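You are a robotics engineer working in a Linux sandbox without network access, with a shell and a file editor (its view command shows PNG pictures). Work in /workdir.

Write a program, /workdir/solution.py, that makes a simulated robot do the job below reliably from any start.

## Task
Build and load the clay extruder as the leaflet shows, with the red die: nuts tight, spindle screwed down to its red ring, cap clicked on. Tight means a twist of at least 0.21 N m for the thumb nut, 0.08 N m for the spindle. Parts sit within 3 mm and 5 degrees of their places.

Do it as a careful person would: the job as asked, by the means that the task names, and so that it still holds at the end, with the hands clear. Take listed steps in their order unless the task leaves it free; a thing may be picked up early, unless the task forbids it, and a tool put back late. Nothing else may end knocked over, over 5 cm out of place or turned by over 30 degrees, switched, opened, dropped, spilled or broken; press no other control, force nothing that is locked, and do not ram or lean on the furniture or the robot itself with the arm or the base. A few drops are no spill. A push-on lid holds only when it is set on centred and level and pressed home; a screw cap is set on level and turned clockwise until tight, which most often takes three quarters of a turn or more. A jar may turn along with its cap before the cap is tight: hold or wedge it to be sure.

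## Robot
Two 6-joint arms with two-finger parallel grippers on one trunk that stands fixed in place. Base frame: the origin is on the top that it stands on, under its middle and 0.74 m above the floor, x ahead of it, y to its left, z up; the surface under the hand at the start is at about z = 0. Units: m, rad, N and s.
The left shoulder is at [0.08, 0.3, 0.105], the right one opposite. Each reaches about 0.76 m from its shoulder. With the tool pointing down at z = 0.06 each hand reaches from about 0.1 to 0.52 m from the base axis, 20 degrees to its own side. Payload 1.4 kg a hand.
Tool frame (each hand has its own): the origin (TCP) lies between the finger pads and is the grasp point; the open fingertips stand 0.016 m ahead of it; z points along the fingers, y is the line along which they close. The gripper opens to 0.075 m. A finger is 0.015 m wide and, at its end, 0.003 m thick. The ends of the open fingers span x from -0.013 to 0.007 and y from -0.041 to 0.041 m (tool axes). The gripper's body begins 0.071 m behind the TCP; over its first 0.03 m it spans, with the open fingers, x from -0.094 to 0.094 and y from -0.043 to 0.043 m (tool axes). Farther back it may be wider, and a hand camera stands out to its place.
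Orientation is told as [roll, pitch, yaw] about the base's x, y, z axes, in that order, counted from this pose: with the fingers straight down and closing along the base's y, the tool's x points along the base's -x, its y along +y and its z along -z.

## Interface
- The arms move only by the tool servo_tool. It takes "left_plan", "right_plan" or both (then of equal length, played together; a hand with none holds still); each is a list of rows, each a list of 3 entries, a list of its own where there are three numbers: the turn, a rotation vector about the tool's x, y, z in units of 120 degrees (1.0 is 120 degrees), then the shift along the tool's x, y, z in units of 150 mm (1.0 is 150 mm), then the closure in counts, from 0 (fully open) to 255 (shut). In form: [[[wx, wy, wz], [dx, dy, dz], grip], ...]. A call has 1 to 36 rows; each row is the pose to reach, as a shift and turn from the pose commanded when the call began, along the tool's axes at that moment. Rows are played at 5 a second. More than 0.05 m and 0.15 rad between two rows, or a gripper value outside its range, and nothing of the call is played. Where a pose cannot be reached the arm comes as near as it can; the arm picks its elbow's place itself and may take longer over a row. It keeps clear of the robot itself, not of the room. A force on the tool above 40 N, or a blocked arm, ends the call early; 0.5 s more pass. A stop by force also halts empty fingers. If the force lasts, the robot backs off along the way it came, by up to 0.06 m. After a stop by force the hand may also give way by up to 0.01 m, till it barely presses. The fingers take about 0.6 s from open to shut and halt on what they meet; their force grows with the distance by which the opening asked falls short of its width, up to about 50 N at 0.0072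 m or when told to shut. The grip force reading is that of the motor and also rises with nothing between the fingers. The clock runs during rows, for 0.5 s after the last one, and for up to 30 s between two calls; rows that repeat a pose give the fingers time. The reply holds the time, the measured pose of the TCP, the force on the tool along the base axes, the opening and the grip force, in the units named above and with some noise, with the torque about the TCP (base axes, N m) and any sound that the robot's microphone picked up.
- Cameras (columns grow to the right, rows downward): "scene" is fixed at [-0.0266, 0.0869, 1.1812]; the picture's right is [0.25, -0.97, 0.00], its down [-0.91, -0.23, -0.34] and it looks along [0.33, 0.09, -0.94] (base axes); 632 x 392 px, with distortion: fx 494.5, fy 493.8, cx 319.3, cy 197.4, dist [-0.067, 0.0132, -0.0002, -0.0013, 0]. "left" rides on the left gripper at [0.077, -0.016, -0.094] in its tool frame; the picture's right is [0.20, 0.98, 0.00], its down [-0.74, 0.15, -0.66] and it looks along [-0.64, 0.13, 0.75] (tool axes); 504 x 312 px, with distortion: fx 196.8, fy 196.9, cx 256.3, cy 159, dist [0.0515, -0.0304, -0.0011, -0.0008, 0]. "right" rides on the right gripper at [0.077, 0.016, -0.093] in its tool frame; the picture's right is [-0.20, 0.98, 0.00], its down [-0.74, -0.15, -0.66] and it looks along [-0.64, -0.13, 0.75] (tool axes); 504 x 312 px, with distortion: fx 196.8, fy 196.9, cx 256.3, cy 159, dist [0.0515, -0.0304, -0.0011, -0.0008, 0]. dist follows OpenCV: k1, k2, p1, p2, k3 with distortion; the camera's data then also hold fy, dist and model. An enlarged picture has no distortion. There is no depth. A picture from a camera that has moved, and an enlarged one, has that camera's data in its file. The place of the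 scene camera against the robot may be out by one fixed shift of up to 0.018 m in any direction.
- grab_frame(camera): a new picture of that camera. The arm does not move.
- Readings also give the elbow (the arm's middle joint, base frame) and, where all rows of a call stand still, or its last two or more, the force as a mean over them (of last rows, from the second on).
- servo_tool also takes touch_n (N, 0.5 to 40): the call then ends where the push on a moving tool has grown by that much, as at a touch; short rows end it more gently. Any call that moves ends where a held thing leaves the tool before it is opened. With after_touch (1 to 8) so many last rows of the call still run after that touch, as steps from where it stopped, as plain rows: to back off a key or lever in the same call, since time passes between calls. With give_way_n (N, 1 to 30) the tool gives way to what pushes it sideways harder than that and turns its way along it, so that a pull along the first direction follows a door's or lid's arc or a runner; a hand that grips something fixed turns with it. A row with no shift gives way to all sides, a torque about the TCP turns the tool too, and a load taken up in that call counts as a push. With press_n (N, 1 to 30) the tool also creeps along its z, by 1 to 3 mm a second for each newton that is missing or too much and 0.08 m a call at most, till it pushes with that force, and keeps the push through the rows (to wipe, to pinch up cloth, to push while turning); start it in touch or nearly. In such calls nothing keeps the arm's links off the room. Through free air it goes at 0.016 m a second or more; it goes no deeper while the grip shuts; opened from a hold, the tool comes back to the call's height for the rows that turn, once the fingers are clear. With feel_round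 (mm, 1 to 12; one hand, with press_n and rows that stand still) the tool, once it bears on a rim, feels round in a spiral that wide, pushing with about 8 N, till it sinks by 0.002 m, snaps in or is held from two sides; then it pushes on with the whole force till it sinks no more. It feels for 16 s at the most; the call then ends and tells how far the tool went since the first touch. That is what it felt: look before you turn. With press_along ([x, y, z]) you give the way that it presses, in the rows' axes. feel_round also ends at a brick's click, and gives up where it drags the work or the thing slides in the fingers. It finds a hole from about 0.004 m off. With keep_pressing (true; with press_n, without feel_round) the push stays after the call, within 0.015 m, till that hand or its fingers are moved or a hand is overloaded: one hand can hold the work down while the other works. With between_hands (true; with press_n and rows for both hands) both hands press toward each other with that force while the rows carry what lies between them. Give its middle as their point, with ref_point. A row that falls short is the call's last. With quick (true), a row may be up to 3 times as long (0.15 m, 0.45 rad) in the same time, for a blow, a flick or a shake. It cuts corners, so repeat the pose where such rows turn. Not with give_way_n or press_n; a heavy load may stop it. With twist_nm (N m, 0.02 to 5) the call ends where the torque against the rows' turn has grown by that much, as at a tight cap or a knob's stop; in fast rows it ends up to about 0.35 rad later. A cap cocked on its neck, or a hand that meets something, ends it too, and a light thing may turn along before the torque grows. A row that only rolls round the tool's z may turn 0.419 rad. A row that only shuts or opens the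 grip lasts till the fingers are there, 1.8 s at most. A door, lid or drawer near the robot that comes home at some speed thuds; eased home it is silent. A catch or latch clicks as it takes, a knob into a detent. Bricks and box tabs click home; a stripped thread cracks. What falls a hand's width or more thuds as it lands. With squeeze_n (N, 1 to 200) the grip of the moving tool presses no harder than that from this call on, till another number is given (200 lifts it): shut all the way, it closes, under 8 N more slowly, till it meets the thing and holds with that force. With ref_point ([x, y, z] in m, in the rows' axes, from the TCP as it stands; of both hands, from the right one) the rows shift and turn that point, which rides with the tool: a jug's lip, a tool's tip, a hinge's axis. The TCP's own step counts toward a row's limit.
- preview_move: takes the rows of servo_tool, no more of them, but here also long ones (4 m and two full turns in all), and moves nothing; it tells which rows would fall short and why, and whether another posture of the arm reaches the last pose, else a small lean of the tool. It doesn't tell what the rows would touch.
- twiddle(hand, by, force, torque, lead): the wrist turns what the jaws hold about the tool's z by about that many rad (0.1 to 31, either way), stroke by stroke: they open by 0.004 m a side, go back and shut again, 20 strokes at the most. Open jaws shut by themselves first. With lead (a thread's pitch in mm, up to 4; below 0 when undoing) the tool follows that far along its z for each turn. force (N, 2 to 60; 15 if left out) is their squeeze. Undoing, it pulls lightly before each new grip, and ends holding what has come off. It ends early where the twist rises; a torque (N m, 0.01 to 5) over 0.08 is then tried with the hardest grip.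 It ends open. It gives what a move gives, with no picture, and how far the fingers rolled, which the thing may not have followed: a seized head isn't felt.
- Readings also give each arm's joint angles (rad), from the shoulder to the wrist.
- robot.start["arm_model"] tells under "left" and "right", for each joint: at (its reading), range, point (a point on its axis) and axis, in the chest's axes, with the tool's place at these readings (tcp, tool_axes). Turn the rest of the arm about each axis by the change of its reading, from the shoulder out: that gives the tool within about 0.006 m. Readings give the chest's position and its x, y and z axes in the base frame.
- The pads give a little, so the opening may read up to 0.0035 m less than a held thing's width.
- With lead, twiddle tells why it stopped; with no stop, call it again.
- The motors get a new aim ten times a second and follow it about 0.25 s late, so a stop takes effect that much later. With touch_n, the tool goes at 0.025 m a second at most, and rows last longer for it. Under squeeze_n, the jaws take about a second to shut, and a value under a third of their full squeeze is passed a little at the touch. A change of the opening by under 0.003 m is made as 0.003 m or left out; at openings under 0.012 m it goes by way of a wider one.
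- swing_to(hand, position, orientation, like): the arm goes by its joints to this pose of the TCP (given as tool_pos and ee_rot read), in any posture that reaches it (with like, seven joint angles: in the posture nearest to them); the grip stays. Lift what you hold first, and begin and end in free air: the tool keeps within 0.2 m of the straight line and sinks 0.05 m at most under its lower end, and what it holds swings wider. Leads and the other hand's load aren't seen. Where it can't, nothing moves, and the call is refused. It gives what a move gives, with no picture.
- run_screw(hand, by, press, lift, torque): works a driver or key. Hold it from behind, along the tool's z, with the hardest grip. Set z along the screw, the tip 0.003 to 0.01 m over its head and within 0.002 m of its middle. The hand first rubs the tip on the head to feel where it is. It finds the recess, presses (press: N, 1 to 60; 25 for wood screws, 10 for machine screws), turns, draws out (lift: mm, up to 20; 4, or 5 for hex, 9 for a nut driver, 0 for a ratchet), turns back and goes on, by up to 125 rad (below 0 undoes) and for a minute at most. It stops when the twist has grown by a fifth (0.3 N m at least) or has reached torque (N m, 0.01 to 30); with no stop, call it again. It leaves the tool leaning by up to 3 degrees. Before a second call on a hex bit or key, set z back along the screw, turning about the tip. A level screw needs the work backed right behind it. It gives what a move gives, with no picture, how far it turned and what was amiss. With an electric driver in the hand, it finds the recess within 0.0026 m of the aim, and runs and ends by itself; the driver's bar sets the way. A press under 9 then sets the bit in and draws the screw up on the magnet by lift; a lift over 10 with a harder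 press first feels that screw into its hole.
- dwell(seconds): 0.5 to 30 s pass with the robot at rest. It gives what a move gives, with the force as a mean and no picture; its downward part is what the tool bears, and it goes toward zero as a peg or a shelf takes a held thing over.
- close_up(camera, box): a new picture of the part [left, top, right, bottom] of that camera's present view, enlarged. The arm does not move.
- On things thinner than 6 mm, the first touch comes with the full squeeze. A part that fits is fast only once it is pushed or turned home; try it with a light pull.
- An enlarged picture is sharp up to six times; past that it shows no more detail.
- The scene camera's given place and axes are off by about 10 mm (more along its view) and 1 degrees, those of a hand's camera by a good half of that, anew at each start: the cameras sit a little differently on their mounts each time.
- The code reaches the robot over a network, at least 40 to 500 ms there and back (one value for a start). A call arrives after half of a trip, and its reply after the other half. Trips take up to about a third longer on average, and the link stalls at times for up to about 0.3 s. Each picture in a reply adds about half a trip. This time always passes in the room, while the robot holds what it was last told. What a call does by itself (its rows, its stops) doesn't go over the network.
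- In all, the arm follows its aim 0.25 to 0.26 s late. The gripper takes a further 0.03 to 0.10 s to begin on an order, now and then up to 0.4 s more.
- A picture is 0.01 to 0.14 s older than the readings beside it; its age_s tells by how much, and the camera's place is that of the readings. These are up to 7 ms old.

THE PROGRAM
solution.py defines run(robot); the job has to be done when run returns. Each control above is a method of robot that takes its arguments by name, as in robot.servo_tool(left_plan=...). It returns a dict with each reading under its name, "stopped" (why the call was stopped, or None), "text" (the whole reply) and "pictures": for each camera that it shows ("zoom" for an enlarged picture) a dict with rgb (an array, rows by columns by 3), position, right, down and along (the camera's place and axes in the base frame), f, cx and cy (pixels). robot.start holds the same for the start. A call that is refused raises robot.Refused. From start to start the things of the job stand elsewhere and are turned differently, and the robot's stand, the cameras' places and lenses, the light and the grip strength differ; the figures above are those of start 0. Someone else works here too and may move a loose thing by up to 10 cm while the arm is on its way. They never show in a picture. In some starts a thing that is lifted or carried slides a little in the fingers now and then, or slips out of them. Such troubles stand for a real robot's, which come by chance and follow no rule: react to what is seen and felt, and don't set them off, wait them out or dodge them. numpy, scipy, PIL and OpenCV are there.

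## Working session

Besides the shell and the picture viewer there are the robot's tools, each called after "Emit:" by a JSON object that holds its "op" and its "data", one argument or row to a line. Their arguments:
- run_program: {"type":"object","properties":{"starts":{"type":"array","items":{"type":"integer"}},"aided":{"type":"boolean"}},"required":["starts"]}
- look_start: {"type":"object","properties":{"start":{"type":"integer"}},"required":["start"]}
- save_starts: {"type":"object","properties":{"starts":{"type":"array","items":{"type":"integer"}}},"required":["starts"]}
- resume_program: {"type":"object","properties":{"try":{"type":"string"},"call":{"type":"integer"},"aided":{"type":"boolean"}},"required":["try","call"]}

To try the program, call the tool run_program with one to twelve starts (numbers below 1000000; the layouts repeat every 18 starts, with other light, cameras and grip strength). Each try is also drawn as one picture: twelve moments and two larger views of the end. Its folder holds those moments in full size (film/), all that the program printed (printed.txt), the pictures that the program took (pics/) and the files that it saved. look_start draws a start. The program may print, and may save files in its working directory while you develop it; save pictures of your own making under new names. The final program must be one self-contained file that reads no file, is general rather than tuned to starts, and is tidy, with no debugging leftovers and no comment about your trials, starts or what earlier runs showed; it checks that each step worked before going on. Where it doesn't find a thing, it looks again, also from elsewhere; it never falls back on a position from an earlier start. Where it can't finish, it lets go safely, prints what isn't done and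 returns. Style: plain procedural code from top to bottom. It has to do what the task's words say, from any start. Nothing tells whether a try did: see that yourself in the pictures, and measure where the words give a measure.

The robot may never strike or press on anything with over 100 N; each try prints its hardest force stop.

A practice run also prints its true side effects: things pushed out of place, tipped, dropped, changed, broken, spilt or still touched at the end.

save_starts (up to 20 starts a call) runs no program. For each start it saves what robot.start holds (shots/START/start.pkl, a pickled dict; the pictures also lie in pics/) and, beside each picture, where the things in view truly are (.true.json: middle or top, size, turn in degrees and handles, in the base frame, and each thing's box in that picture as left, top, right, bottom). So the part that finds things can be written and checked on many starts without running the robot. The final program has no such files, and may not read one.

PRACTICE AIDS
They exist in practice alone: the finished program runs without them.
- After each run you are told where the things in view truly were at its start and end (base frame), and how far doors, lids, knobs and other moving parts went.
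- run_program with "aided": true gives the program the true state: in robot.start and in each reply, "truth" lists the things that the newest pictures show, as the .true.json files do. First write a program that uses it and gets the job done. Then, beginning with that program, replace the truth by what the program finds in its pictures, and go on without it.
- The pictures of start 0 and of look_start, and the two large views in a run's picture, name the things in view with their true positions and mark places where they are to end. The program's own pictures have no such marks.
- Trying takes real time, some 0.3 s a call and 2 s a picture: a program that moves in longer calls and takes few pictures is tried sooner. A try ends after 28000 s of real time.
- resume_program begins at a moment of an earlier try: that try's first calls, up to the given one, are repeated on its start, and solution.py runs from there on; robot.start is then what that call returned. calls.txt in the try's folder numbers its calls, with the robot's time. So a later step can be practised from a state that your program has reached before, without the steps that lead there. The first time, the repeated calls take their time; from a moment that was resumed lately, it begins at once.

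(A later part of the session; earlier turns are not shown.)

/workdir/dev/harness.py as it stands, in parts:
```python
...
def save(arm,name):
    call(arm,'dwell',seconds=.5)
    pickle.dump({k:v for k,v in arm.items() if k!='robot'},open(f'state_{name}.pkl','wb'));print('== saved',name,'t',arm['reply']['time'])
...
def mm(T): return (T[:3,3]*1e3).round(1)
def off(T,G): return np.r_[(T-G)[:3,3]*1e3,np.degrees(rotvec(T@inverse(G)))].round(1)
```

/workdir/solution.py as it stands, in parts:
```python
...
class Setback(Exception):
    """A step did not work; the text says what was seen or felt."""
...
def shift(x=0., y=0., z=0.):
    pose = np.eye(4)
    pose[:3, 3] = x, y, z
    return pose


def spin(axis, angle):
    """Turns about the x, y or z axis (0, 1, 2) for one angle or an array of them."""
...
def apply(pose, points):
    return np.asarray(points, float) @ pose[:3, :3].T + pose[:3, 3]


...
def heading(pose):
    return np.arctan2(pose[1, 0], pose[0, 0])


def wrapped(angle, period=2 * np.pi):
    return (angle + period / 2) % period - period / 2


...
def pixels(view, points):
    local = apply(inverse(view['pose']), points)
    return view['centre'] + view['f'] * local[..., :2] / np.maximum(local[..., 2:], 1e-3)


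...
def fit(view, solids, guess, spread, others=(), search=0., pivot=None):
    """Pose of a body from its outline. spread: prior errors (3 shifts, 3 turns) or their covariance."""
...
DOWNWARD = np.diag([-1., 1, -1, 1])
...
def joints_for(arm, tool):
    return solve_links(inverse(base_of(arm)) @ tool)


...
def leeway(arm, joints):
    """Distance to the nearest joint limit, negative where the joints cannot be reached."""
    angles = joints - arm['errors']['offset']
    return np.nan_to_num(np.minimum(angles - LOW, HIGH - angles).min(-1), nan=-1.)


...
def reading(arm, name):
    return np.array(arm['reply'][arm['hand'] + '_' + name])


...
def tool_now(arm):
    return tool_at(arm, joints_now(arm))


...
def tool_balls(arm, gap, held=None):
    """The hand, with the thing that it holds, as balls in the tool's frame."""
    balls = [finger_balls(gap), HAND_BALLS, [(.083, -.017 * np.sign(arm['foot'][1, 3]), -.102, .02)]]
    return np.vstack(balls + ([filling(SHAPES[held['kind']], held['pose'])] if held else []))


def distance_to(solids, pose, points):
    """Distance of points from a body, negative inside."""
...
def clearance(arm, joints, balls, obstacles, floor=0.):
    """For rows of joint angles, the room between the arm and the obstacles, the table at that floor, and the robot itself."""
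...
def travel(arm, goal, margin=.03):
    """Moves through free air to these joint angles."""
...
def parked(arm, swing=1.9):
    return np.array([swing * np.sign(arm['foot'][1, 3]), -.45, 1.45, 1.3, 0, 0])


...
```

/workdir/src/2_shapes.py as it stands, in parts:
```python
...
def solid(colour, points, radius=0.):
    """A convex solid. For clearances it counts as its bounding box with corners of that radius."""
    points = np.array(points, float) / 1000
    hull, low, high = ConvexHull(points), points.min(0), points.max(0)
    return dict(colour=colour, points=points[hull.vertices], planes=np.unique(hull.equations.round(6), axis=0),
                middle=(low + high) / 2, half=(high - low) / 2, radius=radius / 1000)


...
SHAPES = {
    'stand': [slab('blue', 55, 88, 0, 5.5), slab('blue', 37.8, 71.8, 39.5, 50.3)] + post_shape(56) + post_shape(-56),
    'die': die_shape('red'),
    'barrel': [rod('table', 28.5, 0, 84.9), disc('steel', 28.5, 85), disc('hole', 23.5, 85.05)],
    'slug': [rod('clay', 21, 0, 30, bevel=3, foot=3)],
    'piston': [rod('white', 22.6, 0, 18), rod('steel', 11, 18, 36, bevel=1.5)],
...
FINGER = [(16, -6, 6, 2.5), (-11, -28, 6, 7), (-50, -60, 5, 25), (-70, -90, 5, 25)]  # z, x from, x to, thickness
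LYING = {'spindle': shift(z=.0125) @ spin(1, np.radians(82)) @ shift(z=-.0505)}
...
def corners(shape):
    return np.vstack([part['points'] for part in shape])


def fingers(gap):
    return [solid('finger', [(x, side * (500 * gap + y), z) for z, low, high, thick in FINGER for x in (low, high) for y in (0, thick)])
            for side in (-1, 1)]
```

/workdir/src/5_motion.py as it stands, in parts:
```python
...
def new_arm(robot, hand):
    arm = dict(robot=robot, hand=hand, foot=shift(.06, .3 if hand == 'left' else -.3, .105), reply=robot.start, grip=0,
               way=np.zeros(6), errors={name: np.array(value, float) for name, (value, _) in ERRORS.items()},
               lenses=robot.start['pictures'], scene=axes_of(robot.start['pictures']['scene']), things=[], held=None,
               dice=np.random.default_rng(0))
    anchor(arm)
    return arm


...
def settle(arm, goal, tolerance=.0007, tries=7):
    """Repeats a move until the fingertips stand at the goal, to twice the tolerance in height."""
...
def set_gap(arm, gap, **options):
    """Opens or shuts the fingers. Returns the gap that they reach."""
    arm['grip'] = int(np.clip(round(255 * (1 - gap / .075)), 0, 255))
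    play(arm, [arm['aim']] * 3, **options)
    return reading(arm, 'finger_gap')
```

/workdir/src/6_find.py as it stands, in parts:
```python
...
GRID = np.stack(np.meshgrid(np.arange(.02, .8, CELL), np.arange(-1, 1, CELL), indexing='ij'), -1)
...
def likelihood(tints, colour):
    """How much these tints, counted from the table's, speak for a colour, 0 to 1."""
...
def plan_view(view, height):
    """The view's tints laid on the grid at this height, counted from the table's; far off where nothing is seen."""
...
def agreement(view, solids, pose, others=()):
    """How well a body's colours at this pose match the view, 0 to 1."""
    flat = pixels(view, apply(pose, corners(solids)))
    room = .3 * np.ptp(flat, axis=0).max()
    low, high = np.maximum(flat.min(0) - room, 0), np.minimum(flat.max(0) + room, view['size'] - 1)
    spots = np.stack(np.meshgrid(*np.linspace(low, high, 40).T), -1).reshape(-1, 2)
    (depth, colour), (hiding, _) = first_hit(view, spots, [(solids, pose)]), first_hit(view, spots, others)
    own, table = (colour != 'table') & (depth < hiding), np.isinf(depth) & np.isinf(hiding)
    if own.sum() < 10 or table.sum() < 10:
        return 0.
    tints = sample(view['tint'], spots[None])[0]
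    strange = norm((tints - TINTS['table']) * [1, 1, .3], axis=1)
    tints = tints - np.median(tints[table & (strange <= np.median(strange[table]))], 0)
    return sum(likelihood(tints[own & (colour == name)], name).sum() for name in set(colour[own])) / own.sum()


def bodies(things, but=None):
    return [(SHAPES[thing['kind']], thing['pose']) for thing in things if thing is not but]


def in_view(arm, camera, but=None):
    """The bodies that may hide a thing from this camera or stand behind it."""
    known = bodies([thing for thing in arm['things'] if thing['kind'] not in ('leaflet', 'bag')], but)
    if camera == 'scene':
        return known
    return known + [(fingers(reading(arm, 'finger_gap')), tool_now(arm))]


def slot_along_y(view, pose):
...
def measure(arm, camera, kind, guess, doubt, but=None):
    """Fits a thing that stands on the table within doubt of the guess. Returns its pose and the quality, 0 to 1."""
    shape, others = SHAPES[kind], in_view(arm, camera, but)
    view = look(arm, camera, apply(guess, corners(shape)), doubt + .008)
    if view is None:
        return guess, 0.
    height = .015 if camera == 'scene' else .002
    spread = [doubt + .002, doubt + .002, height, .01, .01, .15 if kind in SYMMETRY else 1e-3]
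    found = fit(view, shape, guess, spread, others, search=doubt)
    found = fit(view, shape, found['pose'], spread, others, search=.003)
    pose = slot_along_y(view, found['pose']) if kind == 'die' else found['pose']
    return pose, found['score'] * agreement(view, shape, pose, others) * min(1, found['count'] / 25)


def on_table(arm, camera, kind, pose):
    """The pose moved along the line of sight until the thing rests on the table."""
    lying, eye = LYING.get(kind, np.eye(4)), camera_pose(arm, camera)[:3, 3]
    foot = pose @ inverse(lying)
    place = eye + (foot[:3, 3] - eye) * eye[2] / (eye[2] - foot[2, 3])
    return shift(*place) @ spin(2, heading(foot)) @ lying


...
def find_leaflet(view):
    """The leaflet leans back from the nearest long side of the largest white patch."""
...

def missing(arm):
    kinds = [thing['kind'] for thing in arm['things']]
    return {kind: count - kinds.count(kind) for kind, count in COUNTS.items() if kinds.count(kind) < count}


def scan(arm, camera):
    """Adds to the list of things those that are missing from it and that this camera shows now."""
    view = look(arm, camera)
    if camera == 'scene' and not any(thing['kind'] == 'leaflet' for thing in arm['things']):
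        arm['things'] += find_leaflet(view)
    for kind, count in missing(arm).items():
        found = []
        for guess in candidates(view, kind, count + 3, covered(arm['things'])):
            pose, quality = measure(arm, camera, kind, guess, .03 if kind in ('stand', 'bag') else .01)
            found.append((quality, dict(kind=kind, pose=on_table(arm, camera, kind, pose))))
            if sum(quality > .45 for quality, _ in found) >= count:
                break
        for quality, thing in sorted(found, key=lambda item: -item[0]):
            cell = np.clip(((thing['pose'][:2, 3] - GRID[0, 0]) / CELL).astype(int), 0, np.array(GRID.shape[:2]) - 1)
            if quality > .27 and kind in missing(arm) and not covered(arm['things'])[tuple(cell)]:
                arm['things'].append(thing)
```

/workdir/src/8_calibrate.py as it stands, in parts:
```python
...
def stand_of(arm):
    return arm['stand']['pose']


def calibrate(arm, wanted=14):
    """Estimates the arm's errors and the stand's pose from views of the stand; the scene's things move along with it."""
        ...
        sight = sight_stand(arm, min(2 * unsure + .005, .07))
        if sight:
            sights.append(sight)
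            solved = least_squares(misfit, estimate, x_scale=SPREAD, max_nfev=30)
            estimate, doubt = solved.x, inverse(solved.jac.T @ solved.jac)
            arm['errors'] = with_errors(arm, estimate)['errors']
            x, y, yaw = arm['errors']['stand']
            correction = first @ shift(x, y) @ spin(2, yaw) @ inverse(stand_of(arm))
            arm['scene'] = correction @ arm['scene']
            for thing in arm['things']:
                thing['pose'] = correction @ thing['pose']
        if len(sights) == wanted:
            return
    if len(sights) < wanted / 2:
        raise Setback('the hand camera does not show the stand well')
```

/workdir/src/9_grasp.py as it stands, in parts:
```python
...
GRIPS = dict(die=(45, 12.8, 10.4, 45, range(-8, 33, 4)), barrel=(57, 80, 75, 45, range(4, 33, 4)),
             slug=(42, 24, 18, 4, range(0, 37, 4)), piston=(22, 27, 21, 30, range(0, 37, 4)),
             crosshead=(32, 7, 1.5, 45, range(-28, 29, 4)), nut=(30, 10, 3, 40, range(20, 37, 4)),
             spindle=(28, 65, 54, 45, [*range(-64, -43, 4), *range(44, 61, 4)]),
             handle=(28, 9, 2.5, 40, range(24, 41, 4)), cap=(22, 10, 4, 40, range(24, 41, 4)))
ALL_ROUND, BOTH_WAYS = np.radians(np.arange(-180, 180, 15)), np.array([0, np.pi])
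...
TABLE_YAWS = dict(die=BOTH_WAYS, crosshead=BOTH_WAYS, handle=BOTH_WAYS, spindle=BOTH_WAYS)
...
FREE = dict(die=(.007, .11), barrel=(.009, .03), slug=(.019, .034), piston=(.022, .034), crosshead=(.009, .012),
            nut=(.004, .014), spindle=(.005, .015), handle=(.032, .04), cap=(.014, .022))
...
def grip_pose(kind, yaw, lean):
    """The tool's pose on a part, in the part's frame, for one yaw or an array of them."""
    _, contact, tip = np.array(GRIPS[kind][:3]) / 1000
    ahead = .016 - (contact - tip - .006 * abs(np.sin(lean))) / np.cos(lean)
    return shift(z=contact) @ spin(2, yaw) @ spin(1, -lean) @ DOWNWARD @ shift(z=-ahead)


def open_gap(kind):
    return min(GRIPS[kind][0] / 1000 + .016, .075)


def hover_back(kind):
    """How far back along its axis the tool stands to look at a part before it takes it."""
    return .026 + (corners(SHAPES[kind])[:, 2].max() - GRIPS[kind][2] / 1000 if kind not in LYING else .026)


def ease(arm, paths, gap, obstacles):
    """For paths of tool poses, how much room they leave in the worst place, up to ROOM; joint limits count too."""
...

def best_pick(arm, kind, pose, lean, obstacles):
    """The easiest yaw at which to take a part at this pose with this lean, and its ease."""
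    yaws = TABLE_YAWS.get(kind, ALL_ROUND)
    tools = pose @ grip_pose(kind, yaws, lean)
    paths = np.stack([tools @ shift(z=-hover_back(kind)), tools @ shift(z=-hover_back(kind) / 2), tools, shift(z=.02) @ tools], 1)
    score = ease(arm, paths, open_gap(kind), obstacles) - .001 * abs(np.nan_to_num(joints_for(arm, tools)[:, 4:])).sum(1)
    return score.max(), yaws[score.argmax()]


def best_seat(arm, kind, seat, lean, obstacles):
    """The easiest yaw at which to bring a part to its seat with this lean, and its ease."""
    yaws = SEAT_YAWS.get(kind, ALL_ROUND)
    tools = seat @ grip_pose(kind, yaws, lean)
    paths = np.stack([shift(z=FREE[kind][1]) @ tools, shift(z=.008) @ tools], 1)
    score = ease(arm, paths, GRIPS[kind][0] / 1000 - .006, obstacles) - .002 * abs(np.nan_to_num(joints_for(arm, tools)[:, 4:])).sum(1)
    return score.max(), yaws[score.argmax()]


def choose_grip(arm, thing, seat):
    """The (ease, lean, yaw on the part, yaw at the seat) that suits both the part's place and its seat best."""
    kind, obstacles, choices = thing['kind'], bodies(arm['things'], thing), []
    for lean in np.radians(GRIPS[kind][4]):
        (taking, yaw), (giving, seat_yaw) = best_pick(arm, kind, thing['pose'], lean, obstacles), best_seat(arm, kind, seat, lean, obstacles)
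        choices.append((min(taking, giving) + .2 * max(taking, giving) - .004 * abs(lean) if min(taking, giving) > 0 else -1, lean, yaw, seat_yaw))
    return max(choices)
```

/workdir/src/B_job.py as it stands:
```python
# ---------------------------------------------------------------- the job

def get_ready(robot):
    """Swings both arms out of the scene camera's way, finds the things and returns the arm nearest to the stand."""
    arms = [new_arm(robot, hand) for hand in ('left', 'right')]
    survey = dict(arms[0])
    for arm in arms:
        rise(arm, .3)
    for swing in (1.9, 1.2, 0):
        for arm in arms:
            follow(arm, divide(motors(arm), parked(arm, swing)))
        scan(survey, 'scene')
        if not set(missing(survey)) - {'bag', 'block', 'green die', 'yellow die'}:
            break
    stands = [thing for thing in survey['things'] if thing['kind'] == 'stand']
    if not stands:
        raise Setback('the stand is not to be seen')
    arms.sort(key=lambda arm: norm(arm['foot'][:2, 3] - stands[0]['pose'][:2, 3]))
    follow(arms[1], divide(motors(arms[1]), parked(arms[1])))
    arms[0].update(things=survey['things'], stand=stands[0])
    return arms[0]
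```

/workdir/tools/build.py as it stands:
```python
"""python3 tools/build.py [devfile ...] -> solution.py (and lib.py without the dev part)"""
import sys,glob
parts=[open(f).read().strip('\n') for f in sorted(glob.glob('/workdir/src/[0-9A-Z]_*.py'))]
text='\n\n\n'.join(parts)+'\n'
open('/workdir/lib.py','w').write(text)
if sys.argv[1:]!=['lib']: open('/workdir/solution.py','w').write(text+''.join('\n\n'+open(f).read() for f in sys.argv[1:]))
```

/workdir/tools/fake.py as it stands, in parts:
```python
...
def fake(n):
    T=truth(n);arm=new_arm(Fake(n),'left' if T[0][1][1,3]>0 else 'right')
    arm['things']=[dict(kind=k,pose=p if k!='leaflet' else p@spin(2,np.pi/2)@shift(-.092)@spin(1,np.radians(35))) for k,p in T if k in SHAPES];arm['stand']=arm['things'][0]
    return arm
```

```bash
cd /workdir && python3 - <<'E'
s=open('src/9_grasp.py').read()
s=s.replace("""    ahead = .016 - (contact - tip - .006 * abs(np.sin(lean))) / np.cos(lean)
""","""    ahead = .006 if kind in LYING else .016 - (contact - tip - .006 * abs(np.sin(lean))) / np.cos(lean)
""")
a=s.index("def best_pick");b=s.index("def best_seat")
s=s[:a]+'''def pick_ease(arm, kind, tools, obstacles):
    """The ease of taking a part with the tool at each of these poses."""
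    paths = np.stack([tools @ shift(z=-hover_back(kind)), tools @ shift(z=-hover_back(kind) / 2), tools, shift(z=.02) @ tools], 1)
    return ease(arm, paths, open_gap(kind), obstacles) - .001 * abs(np.nan_to_num(joints_for(arm, tools)[:, 4:])).sum(1)


def best_pick(arm, thing, lean):
    """The easiest yaw at which to take a thing with this lean, after its ease."""
    yaws = TABLE_YAWS.get(thing['kind'], ALL_ROUND)
    score = pick_ease(arm, thing['kind'], thing['pose'] @ grip_pose(thing['kind'], yaws, lean), bodies(arm['things'], thing))
    return score.max(), yaws[score.argmax()]


'''+s[b:]
s=s.replace('''def best_seat(arm, kind, seat, lean, obstacles):
    """The easiest yaw at which to bring a part to its seat with this lean, and its ease."""
    yaws =''','''def best_seat(arm, thing, seat, lean):
    """The easiest yaw at which to bring a thing to its seat with this lean, after its ease."""
    kind, obstacles = thing['kind'], bodies(arm['things'], thing)
    yaws =''')
a=s.index("def choose_grip")
s=s[:a]+'''def choose_grip(arm, thing, seat):
    """The lean and yaw for taking a thing, and the yaw at its seat, that suit both places best. None if none does."""
    choices = []
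    for lean in np.radians(GRIPS[thing['kind']][4]):
        (taking, yaw), (giving, seat_yaw) = best_pick(arm, thing, lean), best_seat(arm, thing, seat, lean)
        if taking > .002 and giving > 0:
            choices.append((min(taking, giving) + .3 * max(taking, giving) - .004 * abs(lean), lean, yaw, seat_yaw))
    return max(choices)[1:] if choices else None


def free_spots(arm, kind, but=None):
    """Poses on bare table, clear of the other things, at which a part may be laid down."""
    reach = norm(arm['bare'][:, :2] - arm['foot'][:2, 3], axis=1)
    spots, lying = arm['bare'][(reach > .15) & (reach < .46)], LYING.get(kind, np.eye(4))
    room = np.min([distance_to(solids, pose, spots + [0, 0, .003]) for solids, pose in bodies(arm['things'], but)], 0)
    room -= norm(apply(lying, corners(SHAPES[kind]))[:, :2], axis=1).max()
    spots = spots[room > min(.03, np.sort(room)[-10:].min() - 1e-6)]
    return np.array([shift(*spot) @ spin(2, yaw) @ lying for spot in arm['dice'].permutation(spots)[:40] for yaw in ALL_ROUND[::2]])


def choose_detour(arm, thing, seat):
    """The lean and yaw for taking a thing, and a pose to lay it down at from which it can go to its seat."""
    kind, obstacles = thing['kind'], bodies(arm['things'], thing)
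    leans = np.radians(np.arange(-36, 37, 6))
    leans = np.r_[np.radians(82) + leans, -np.radians(82) - leans] if kind in LYING else leans
    picks = sorted(((*best_pick(arm, thing, lean), lean) for lean in leans), reverse=True)
    seats = sorted(((best_seat(arm, thing, seat, lean)[0], lean) for lean in np.radians(GRIPS[kind][4])), reverse=True)
    spots = free_spots(arm, kind, thing)
    retaking = np.max([np.minimum(giving + .004, pick_ease(arm, kind, spots @ grip_pose(kind, yaw, lean), obstacles))
                       for giving, lean in seats[:6:2] for yaw in BOTH_WAYS], 0)
    choices = []
    for taking, yaw, lean in picks[:4]:
        score = np.minimum(retaking, pick_ease(arm, kind, spots @ grip_pose(kind, yaw, lean), obstacles))
        choices.append((min(taking, score.max()) + .3 * max(taking, score.max()), taking, lean, yaw, score.argmax()))
    score, taking, lean, yaw, spot = max(choices)
    if taking < -.001:
        raise Setback(f'the {kind} lies where the fingers cannot take it')
    return lean, yaw, spots[spot]
'''
open('src/9_grasp.py','w').write(s)

s=open('src/2_shapes.py').read()
s=s.replace('''def fingers(gap):
    return [solid('finger', [(x, side * (500 * gap + y), z) for z, low, high, thick in FINGER for x in (low, high) for y in (0, thick)])
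            for side in (-1, 1)]
''','''def hand_shape(gap):
    body = solid('finger', [(x, y, z) for x in (-94, 8) for y in (-55, 55) for z in (-101, -70)])
    return [body] + [solid('finger', [(x, side * (500 * gap + y), z) for z, low, high, thick in FINGER for x in (low, high)
                                      for y in (0, thick)]) for side in (-1, 1)]
''')
open('src/2_shapes.py','w').write(s)

s=open('src/6_find.py').read()
s=s.replace("(fingers(reading","(hand_shape(reading")
s=s.replace('''    """How well a body's colours at this pose match the view, 0 to 1."""''','''    """How well a body's colours at this pose match the view, 0 to 1; NaN if it is mostly hidden."""''')
s=s.replace("""    if own.sum() < 10 or table.sum() < 10:
        return 0.
""","""    inside = ((flat > 0) & (flat < view['size'])).all(1).mean()
    if own.sum() * inside < max(10, .45 * np.isfinite(depth).sum()) or table.sum() < 10:
        return np.nan
""")
s=s.replace("""    if view is None:
        return guess, 0.
""","""    if view is None:
        return guess, np.nan
""")
s=s.replace("""Returns its pose and the quality, 0 to 1.""","""Returns its pose and the quality (0 to 1, or NaN).""")
s=s.replace("found.append((quality, dict(kind=kind, pose=on_table(arm, camera, kind, pose))))","found.append((np.nan_to_num(quality), dict(kind=kind, pose=on_table(arm, camera, kind, pose))))")
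s=s.replace('''def missing(arm):''','''def bare_table(view):
    """Points of the table that this view shows with nothing near them."""
    bare = cv2.blur(np.float32(likelihood(plan_view(view, 0), 'table') > .5), (28, 28))[::8, ::8] > .93
    return np.c_[GRID[::8, ::8][bare], np.zeros(bare.sum())]


def missing(arm):''')
s=s.replace("""    if camera == 'scene' and not any(thing['kind'] == 'leaflet' for thing in arm['things']):
        arm['things'] += find_leaflet(view)
""","""    if camera == 'scene':
        arm['bare'] = np.vstack([arm['bare'], bare_table(view)])
        if not any(thing['kind'] == 'leaflet' for thing in arm['things']):
            arm['things'] += find_leaflet(view)
""")
open('src/6_find.py','w').write(s)
s=open('src/5_motion.py').read()
s=s.replace("dice=np.random.default_rng(0))","bare=np.zeros((0, 3)), dice=np.random.default_rng(0))")
open('src/5_motion.py','w').write(s)
s=open('src/8_calibrate.py').read()
s=s.replace("arm['scene'] = correction @ arm['scene']","arm['scene'], arm['bare'] = correction @ arm['scene'], apply(correction, arm['bare'])")
open('src/8_calibrate.py','w').write(s)
s=open('src/B_job.py').read()
s=s.replace("arms[0].update(things=survey['things'], stand=stands[0])","arms[0].update(things=survey['things'], bare=survey['bare'], stand=stands[0])")
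open('src/B_job.py','w').write(s)
E
cat > src/A_handle.py <<'E'
# ---------------------------------------------------------------- taking a part from the table

def loose(arm, kind=None):
    return [thing for thing in arm['things'] if not thing.get('seated') and thing['kind'] not in ('stand', 'leaflet')
            and kind in (None, thing['kind'])]


def forget(arm, thing):
    arm['things'] = [other for other in arm['things'] if other is not thing]


def middle_of(thing):
    return apply(thing['pose'], (corners(SHAPES[thing['kind']]).min(0) + corners(SHAPES[thing['kind']]).max(0)) / 2)


def overlook(arm, point):
    """Points the hand camera at a place on the table from well above everything, and checks what lies round it."""
    tools = np.array([shift(*point[:2], .03) @ spin(2, yaw) @ spin(1, -lean) @ DOWNWARD @ shift(z=-back) for yaw in ALL_ROUND
                      for lean in np.radians(np.arange(-24, 55, 6)) for back in (.12, .16, .2)])
    joints = joints_for(arm, tools)
    room = clearance(arm, joints, tool_balls(arm, .075), bodies(arm['things']), floor=.07)
    cost = np.nan_to_num(abs(joints[:, 4:]).sum(1)) + 5 * norm(tools[:, :3, 3] - point, axis=1)
    best = np.argmax(np.minimum(room, .035) + np.minimum(leeway(arm, joints), .1) * .2 - .005 * cost)
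    if room[best] < .01:
        return
    travel(arm, joints[best])
    set_gap(arm, .075)
    for thing in loose(arm):
        if norm(middle_of(thing) - point) < .16:
            check(arm, thing, .012)
    scan(arm, arm['hand'])


def check(arm, thing, doubt):
    """Measures a loose thing anew, and forgets it if it is plainly not there. Returns whether it was seen."""
    pose, quality = measure(arm, arm['hand'], thing['kind'], thing['pose'], doubt, thing)
    if quality > .27:
        thing['pose'] = on_table(arm, arm['hand'], thing['kind'], pose)
    elif quality <= .27:
        forget(arm, thing)
    return quality > .27


def search(arm, kind):
    """A loose part of this kind: from the list, else by the scene camera, else by the hand camera."""
    if not loose(arm, kind):
        scan(arm, arm['hand'])
    for swing in (1.9, 0):
        if not loose(arm, kind):
            travel(arm, parked(arm, swing))
            scan(arm, 'scene')
    for reach, angles in ((.4, (0, .6, -.6, 1.2, -1.2)), (.2, (-1, 0, 1)), (.58, (.9, .45, 0, -.45, -.9))):
        for angle in angles:
            if not loose(arm, kind):
                overlook(arm, arm['foot'][:3, 3] * [1, 1, 0] + reach * np.array([np.cos(angle), np.sin(angle), 0]))
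    if not loose(arm, kind):
        raise Setback(f'the {kind} is not to be found')
    return loose(arm, kind)[0]


def is_holding(arm, kind):
    return -.006 < reading(arm, 'finger_gap') - GRIPS[kind][0] / 1000 < .003


def measure_held(arm):
    """Measures how the part sits between the fingers."""
    held, tool = arm['held'], tool_now(arm)
    if not is_holding(arm, held['kind']):
        raise Setback(f'the {held["kind"]} is no longer between the fingers')
    shape, guess = SHAPES[held['kind']], tool @ held['pose']
    view = look(arm, arm['hand'], apply(guess, corners(shape)), .008)
    axes = np.kron(np.eye(2), tool[:3, :3])
    spread = axes @ np.diag(np.square([.003, .001, .003, .015, .08, .015])) @ axes.T
    others, pivot = in_view(arm, arm['hand']), apply(guess, [0, 0, GRIPS[held['kind']][1] / 1000])
    found = fit(view, shape, guess, spread, others, search=.006, pivot=pivot)
    found = fit(view, shape, found['pose'], spread, others, pivot=pivot)
    if found['score'] > .45:
        held['pose'] = inverse(tool) @ found['pose']
    return found


def grasp(arm, thing, lean, yaw):
    """Goes over a thing, looks again and takes it. Returns False if it is not where it was."""
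    kind, grip = thing['kind'], grip_pose(thing['kind'], yaw, lean)
    expected = thing['pose']
    travel(arm, joints_for(arm, expected @ grip @ shift(z=-hover_back(kind))))
    set_gap(arm, open_gap(kind))
    if not check(arm, thing, .008) or norm((thing['pose'] - expected)[:3, 3]) > .008:
        return False
    if kind not in TABLE_YAWS:
        thing['pose'] = shift(*thing['pose'][:3, 3]) @ spin(2, heading(expected))
    elif abs(wrapped(heading(thing['pose']) - heading(expected))) > .2:
        return False
    goal = thing['pose'] @ grip
    glide(arm, goal @ shift(z=-hover_back(kind) + .02))
    settle(arm, goal @ shift(z=-hover_back(kind) + .02), .002)
    glide(arm, goal)
    settle(arm, goal, .001)
    set_gap(arm, 0, squeeze_n=GRIPS[kind][3])
    if not is_holding(arm, kind):
        let_go(arm, open_gap(kind), hover_back(kind))
        return False
    forget(arm, thing)
    arm['held'] = dict(kind=kind, pose=inverse(tool_now(arm)) @ goal @ inverse(grip_pose(kind, 0, lean)))
    glide(arm, shift(z=.025) @ tool_now(arm))
    measure_held(arm)
    return True


def let_go(arm, gap, back):
    """Opens the fingers and draws them back along the tool's axis."""
    arm['held'] = None
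    set_gap(arm, gap)
    glide(arm, tool_now(arm) @ shift(z=-back))


def lay_down(arm, goal):
    """Lays the held part on the table, with the tool at this pose."""
    kind = arm['held']['kind']
    goal = shift(z=-apply(goal @ arm['held']['pose'], corners(SHAPES[kind]))[:, 2].min()) @ goal
    travel(arm, joints_for(arm, shift(z=.025) @ goal))
    glide(arm, shift(z=.004) @ goal)
    glide(arm, shift(z=-.001) @ goal)
    pose = tool_now(arm) @ arm['held']['pose']
    if kind in LYING:
        pose = shift(*apply(pose, [0, 0, .0505])[:2]) @ spin(2, np.arctan2(pose[1, 2], pose[0, 2])) @ LYING[kind]
    let_go(arm, open_gap(kind), hover_back(kind))
    arm['things'].insert(0, dict(kind=kind, pose=pose))
    check(arm, arm['things'][0], .008)


def take(arm, kind, seat):
    """Takes a part of this kind so that it can go to the seat. Returns the yaw that it is to have there."""
    for _ in range(8):
        overlook(arm, middle_of(search(arm, kind)))
        if not loose(arm, kind):
            continue
        thing = loose(arm, kind)[0]
        choice = choose_grip(arm, thing, seat)
        if choice:
            if grasp(arm, thing, *choice[:2]):
                return choice[2]
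        else:
            lean, yaw, spot = choose_detour(arm, thing, seat)
            if grasp(arm, thing, lean, yaw):
                lay_down(arm, spot @ grip_pose(kind, yaw, lean))
    raise Setback(f'the {kind} could not be taken')


# ---------------------------------------------------------------- setting a part in its place

NUDGES = [(0, 0)] + [(r * np.cos(a), r * np.sin(a)) for r, count in ((.0012, 5), (.0024, 8))
                     for a in np.arange(count) * 2 * np.pi * (count // 2 + (count + 1) % 2) / count]


def seen_shift(arm, guide, point):
    """By how much the hand camera sees a seated thing away from its listed place, at this point."""
    shape = SHAPES[guide['kind']]
    view = look(arm, arm['hand'], [point], .085 if guide['kind'] in ('stand', 'crosshead') else .045)
    others = in_view(arm, arm['hand'], guide)
    if arm['held']:
        others.append((SHAPES[arm['held']['kind']], tool_now(arm) @ arm['held']['pose']))
    found = fit(view, shape, guide['pose'], [.002, .002, .001, .003, .003, .005], others, search=.004, pivot=point)
    return (found['change'][:3] if found['score'] > .5 else np.zeros(3)), found


def bring(arm, seat, guide):
    """Carries the held part over its seat and measures both. Returns the tool's pose for the part to be seated."""
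    kind = arm['held']['kind']
    travel(arm, joints_for(arm, shift(z=FREE[kind][1]) @ seat @ inverse(arm['held']['pose'])))
    measure_held(arm)
    glide(arm, shift(z=FREE[kind][0] + .004) @ seat @ inverse(arm['held']['pose']))
    measure_held(arm)
    return shift(*seen_shift(arm, guide, seat[:3, 3])[0]) @ seat @ inverse(arm['held']['pose'])


def lower(arm, goal, free):
    """Lowers the held part from where it is free to the goal; where it catches, it is lifted and tried beside."""
    for x, y in NUDGES:
        above = shift(x, y, free) @ goal
        glide(arm, above)
        settle(arm, above)
        for height in np.linspace(free, -.002, int(free / .009) + 2)[1:]:
            glide(arm, shift(x, y, height) @ goal, .004)
            if tool_now(arm)[2, 3] > goal[2, 3] + max(height + .0035, .002):
                glide(arm, shift(x, y, height - .002) @ goal)
                if tool_now(arm)[2, 3] > goal[2, 3] + max(height + .0035, .002):
                    break
        else:
            return
    raise Setback(f'the {arm["held"]["kind"]} does not go in')
E
cat > dev/log.py <<'E'
def _wrap(name,after):
    old=globals()[name]
    def new(*a,**k):
        t=a[0]['reply']['time'];r=old(*a,**k);after(r,t,*a,**k);return r
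    globals()[name]=new
def _truth(arm,kind,cam=None):
    names=dict(die='strap die',barrel='extruder barrel',slug='clay slug',handle='wing handle',nut='thumb nut',cap='lock cap')
    return [(t['centre'],t['yaw'],t['tilt']) for t in LAST.get('truth',[]) if t['name']==names.get(kind,kind)]
LAST={};FITS=[]
_look=look
def look(arm,camera,*a,**k):
    r=arm['robot'];old=r.close_up
    class P:
        def close_up(s,**k):
            z=old(**k);LAST.clear();LAST.update(z);return z
    v=_look(dict(arm,robot=P()),camera,*a,**k);LAST['view']=v;return v
def _pic(f,tag):
    v=LAST['view'];im=np.ascontiguousarray(v['smooth'].astype(np.uint8))
    if 'points' in f:
        for p,g in zip(pixels(v,apply(f['pose'],f['points'])),f['good']): cv2.circle(im,tuple(int(round(x)) for x in p),1,(0,255,0) if g else (255,0,255),-1)
    cv2.imwrite('fit_%03d_%s.png'%(len(FITS),tag),im[:,:,::-1]);FITS.append(1)
def _mh(f,t,arm):
    h=arm['held'];P=h['pose'];c=apply(P,[0,0,GRIPS[h['kind']][1]/1000])*1e3
    print('  held %.0f'%t,h['kind'],'gap %.1f'%(reading(arm,'finger_gap')*1e3),'fit %.2f/%d'%(f['score'],f['count']),c,'lean %.1f side %.1f'%(np.degrees(np.arctan2(-P[0,2],-P[2,2])),np.degrees(P[1,2])),_truth(arm,h['kind'])[:1] or '');_pic(f,h['kind'])
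_wrap('measure_held',_mh)
def _ss(r,t,arm,guide,point): print('  guide',guide['kind'],r[0]*1e3,'%.2f/%d'%(r[1]['score'],r[1]['count']));_pic(r[1],'guide')
_wrap('seen_shift',_ss)
_wrap('grasp',lambda r,t,arm,th,lean,yaw:print('  grasp %.0f'%t,th['kind'],r,'lean %.0f'%np.degrees(lean),mm(th['pose']),'gap %.1f'%(reading(arm,'finger_gap')*1e3)))
_wrap('lay_down',lambda r,t,arm,g:print('  laid',mm(g)))
_wrap('check',lambda r,t,arm,th,d:r or print('  not seen',th['kind'],'kept' if any(x is th for x in arm['things']) else 'FORGOTTEN'))
_lower=lower
def lower(arm,goal,free):
    global glide
    old=glide;out=[]
    def glide(a,g,*p,**k):
        out.append('%s'%off(tool_now(a),goal)[:3]);r=old(a,g,*p,**k);out.append('>%.0f'%((g-goal)[2,3]*1e3)+(' '+r if r else ''));return r
    try: return _lower(arm,goal,free)
    finally: glide=old;print('  lower',' '.join(out[2:40]),off(tool_now(arm),goal),reading(arm,'wrist_force'))
E
cat > dev/t1.py <<'E'
def run(robot):
    arm=get_ready(robot);print('missing',missing(arm),len(arm['bare']));calibrate(arm);save(arm,'cal')
    S=stand_of(arm);guide=arm['stand']
    for k,z,zf,gap,back in(('die',.05,.05,.0456,.012),('barrel',.06,.06,.061,.025),('slug',.129,.066,.05,.03),('slug',.129,.096,.05,.03),('piston',.126,.126,.03,.035)):
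        seat=S@shift(z=z);seat=seat@spin(2,take(arm,k,seat));save(arm,'took_%s%d'%(k,zf*1e3))
        goal=bring(arm,seat,guide);lower(arm,goal,FREE[k][0])
        arm['held']=None;set_gap(arm,gap);glide(arm,shift(z=back)@tool_now(arm))
        if k=='die': set_gap(arm,.03);glide(arm,shift(z=.1)@tool_now(arm))
        th=dict(kind=k,pose=S@shift(z=zf),seated=True);arm['things'].append(th)
        if k=='barrel': guide=th
        look(arm,arm['hand'],[S[:3,3]+[0,0,zf]],.06);print('put',k,_truth(arm,k));save(arm,'put_%s%d'%(k,zf*1e3))
E
python3 tools/build.py dev/harness.py dev/log.py dev/t1.py && python3 -m pyflakes solution.py 2>&1 | head; python3 - <<'E'
import sys;sys.path.insert(0,'/workdir/tools')
from fake import *
print(np.array(NUDGES)*1e3)
for s,k,z in((7,'handle',.235),(0,'spindle',.178),(6,'die',.05)):
    arm=fake(s);arm['bare']=np.array([(x,y,0) for x in np.arange(.1,.5,.02) for y in np.arange(0,.6,.02)]);t=time.time();th=loose(arm,k)[0]
    l,y,spot=choose_detour(arm,th,stand_of(arm)@shift(z=z));print(k,l,y,spot[:3,3],time.time()-t);th['pose']=spot;print(choose_grip(arm,th,stand_of(arm)@shift(z=z)))
E
```

```text
python3.13: No module named pyflakes
[[ 0.    0.  ]
 [ 1.2   0.  ]
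 [-0.97  0.71]
 [ 0.37 -1.14]
 [ 0.37  1.14]
 [-0.97 -0.71]
 [ 2.4   0.  ]
 [-1.7  -1.7 ]
 [ 0.    2.4 ]
 [ 1.7  -1.7 ]
 [-2.4   0.  ]
 [ 1.7   1.7 ]
 [-0.   -2.4 ]
 [-1.7   1.7 ]]
handle 0.20943951023931956 0.0 [0.36 0.48 0.  ] 0.42920780181884766
(np.float64(0.6283185307179586), np.float64(0.0), np.float64(0.0))
spindle 1.3264502315156905 0.0 [0.11 0.4  0.01] 1.222834825515747
(np.float64(1.0471975511965976), np.float64(0.0), np.float64(0.0))
die -0.4188790204786391 3.141592653589793 [0.16 0.48 0.  ] 1.7046499252319336
(np.float64(0.20943951023931956), np.float64(3.141592653589793), np.float64(0.0))
```

```bash
cd /workdir && ls src dev tools && wc -l src/* dev/*
```

```text
dev:
calib.py
harness.py
log.py
settle.py
t1.py

src:
1_geometry.py
2_shapes.py
3_fit.py
4_arm.py
5_motion.py
6_find.py
7_route.py
8_calibrate.py
9_grasp.py
A_handle.py
B_job.py

tools:
build.py
bundle.py
dv.py
fake.py
mont.py
   63 src/1_geometry.py
   75 src/2_shapes.py
  154 src/3_fit.py
  113 src/4_arm.py
   98 src/5_motion.py
  198 src/6_find.py
  136 src/7_route.py
  102 src/8_calibrate.py
  106 src/9_grasp.py
  191 src/A_handle.py
   21 src/B_job.py
   18 dev/calib.py
    9 dev/harness.py
   38 dev/log.py
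   28 dev/settle.py
   11 dev/t1.py
 1361 total
```

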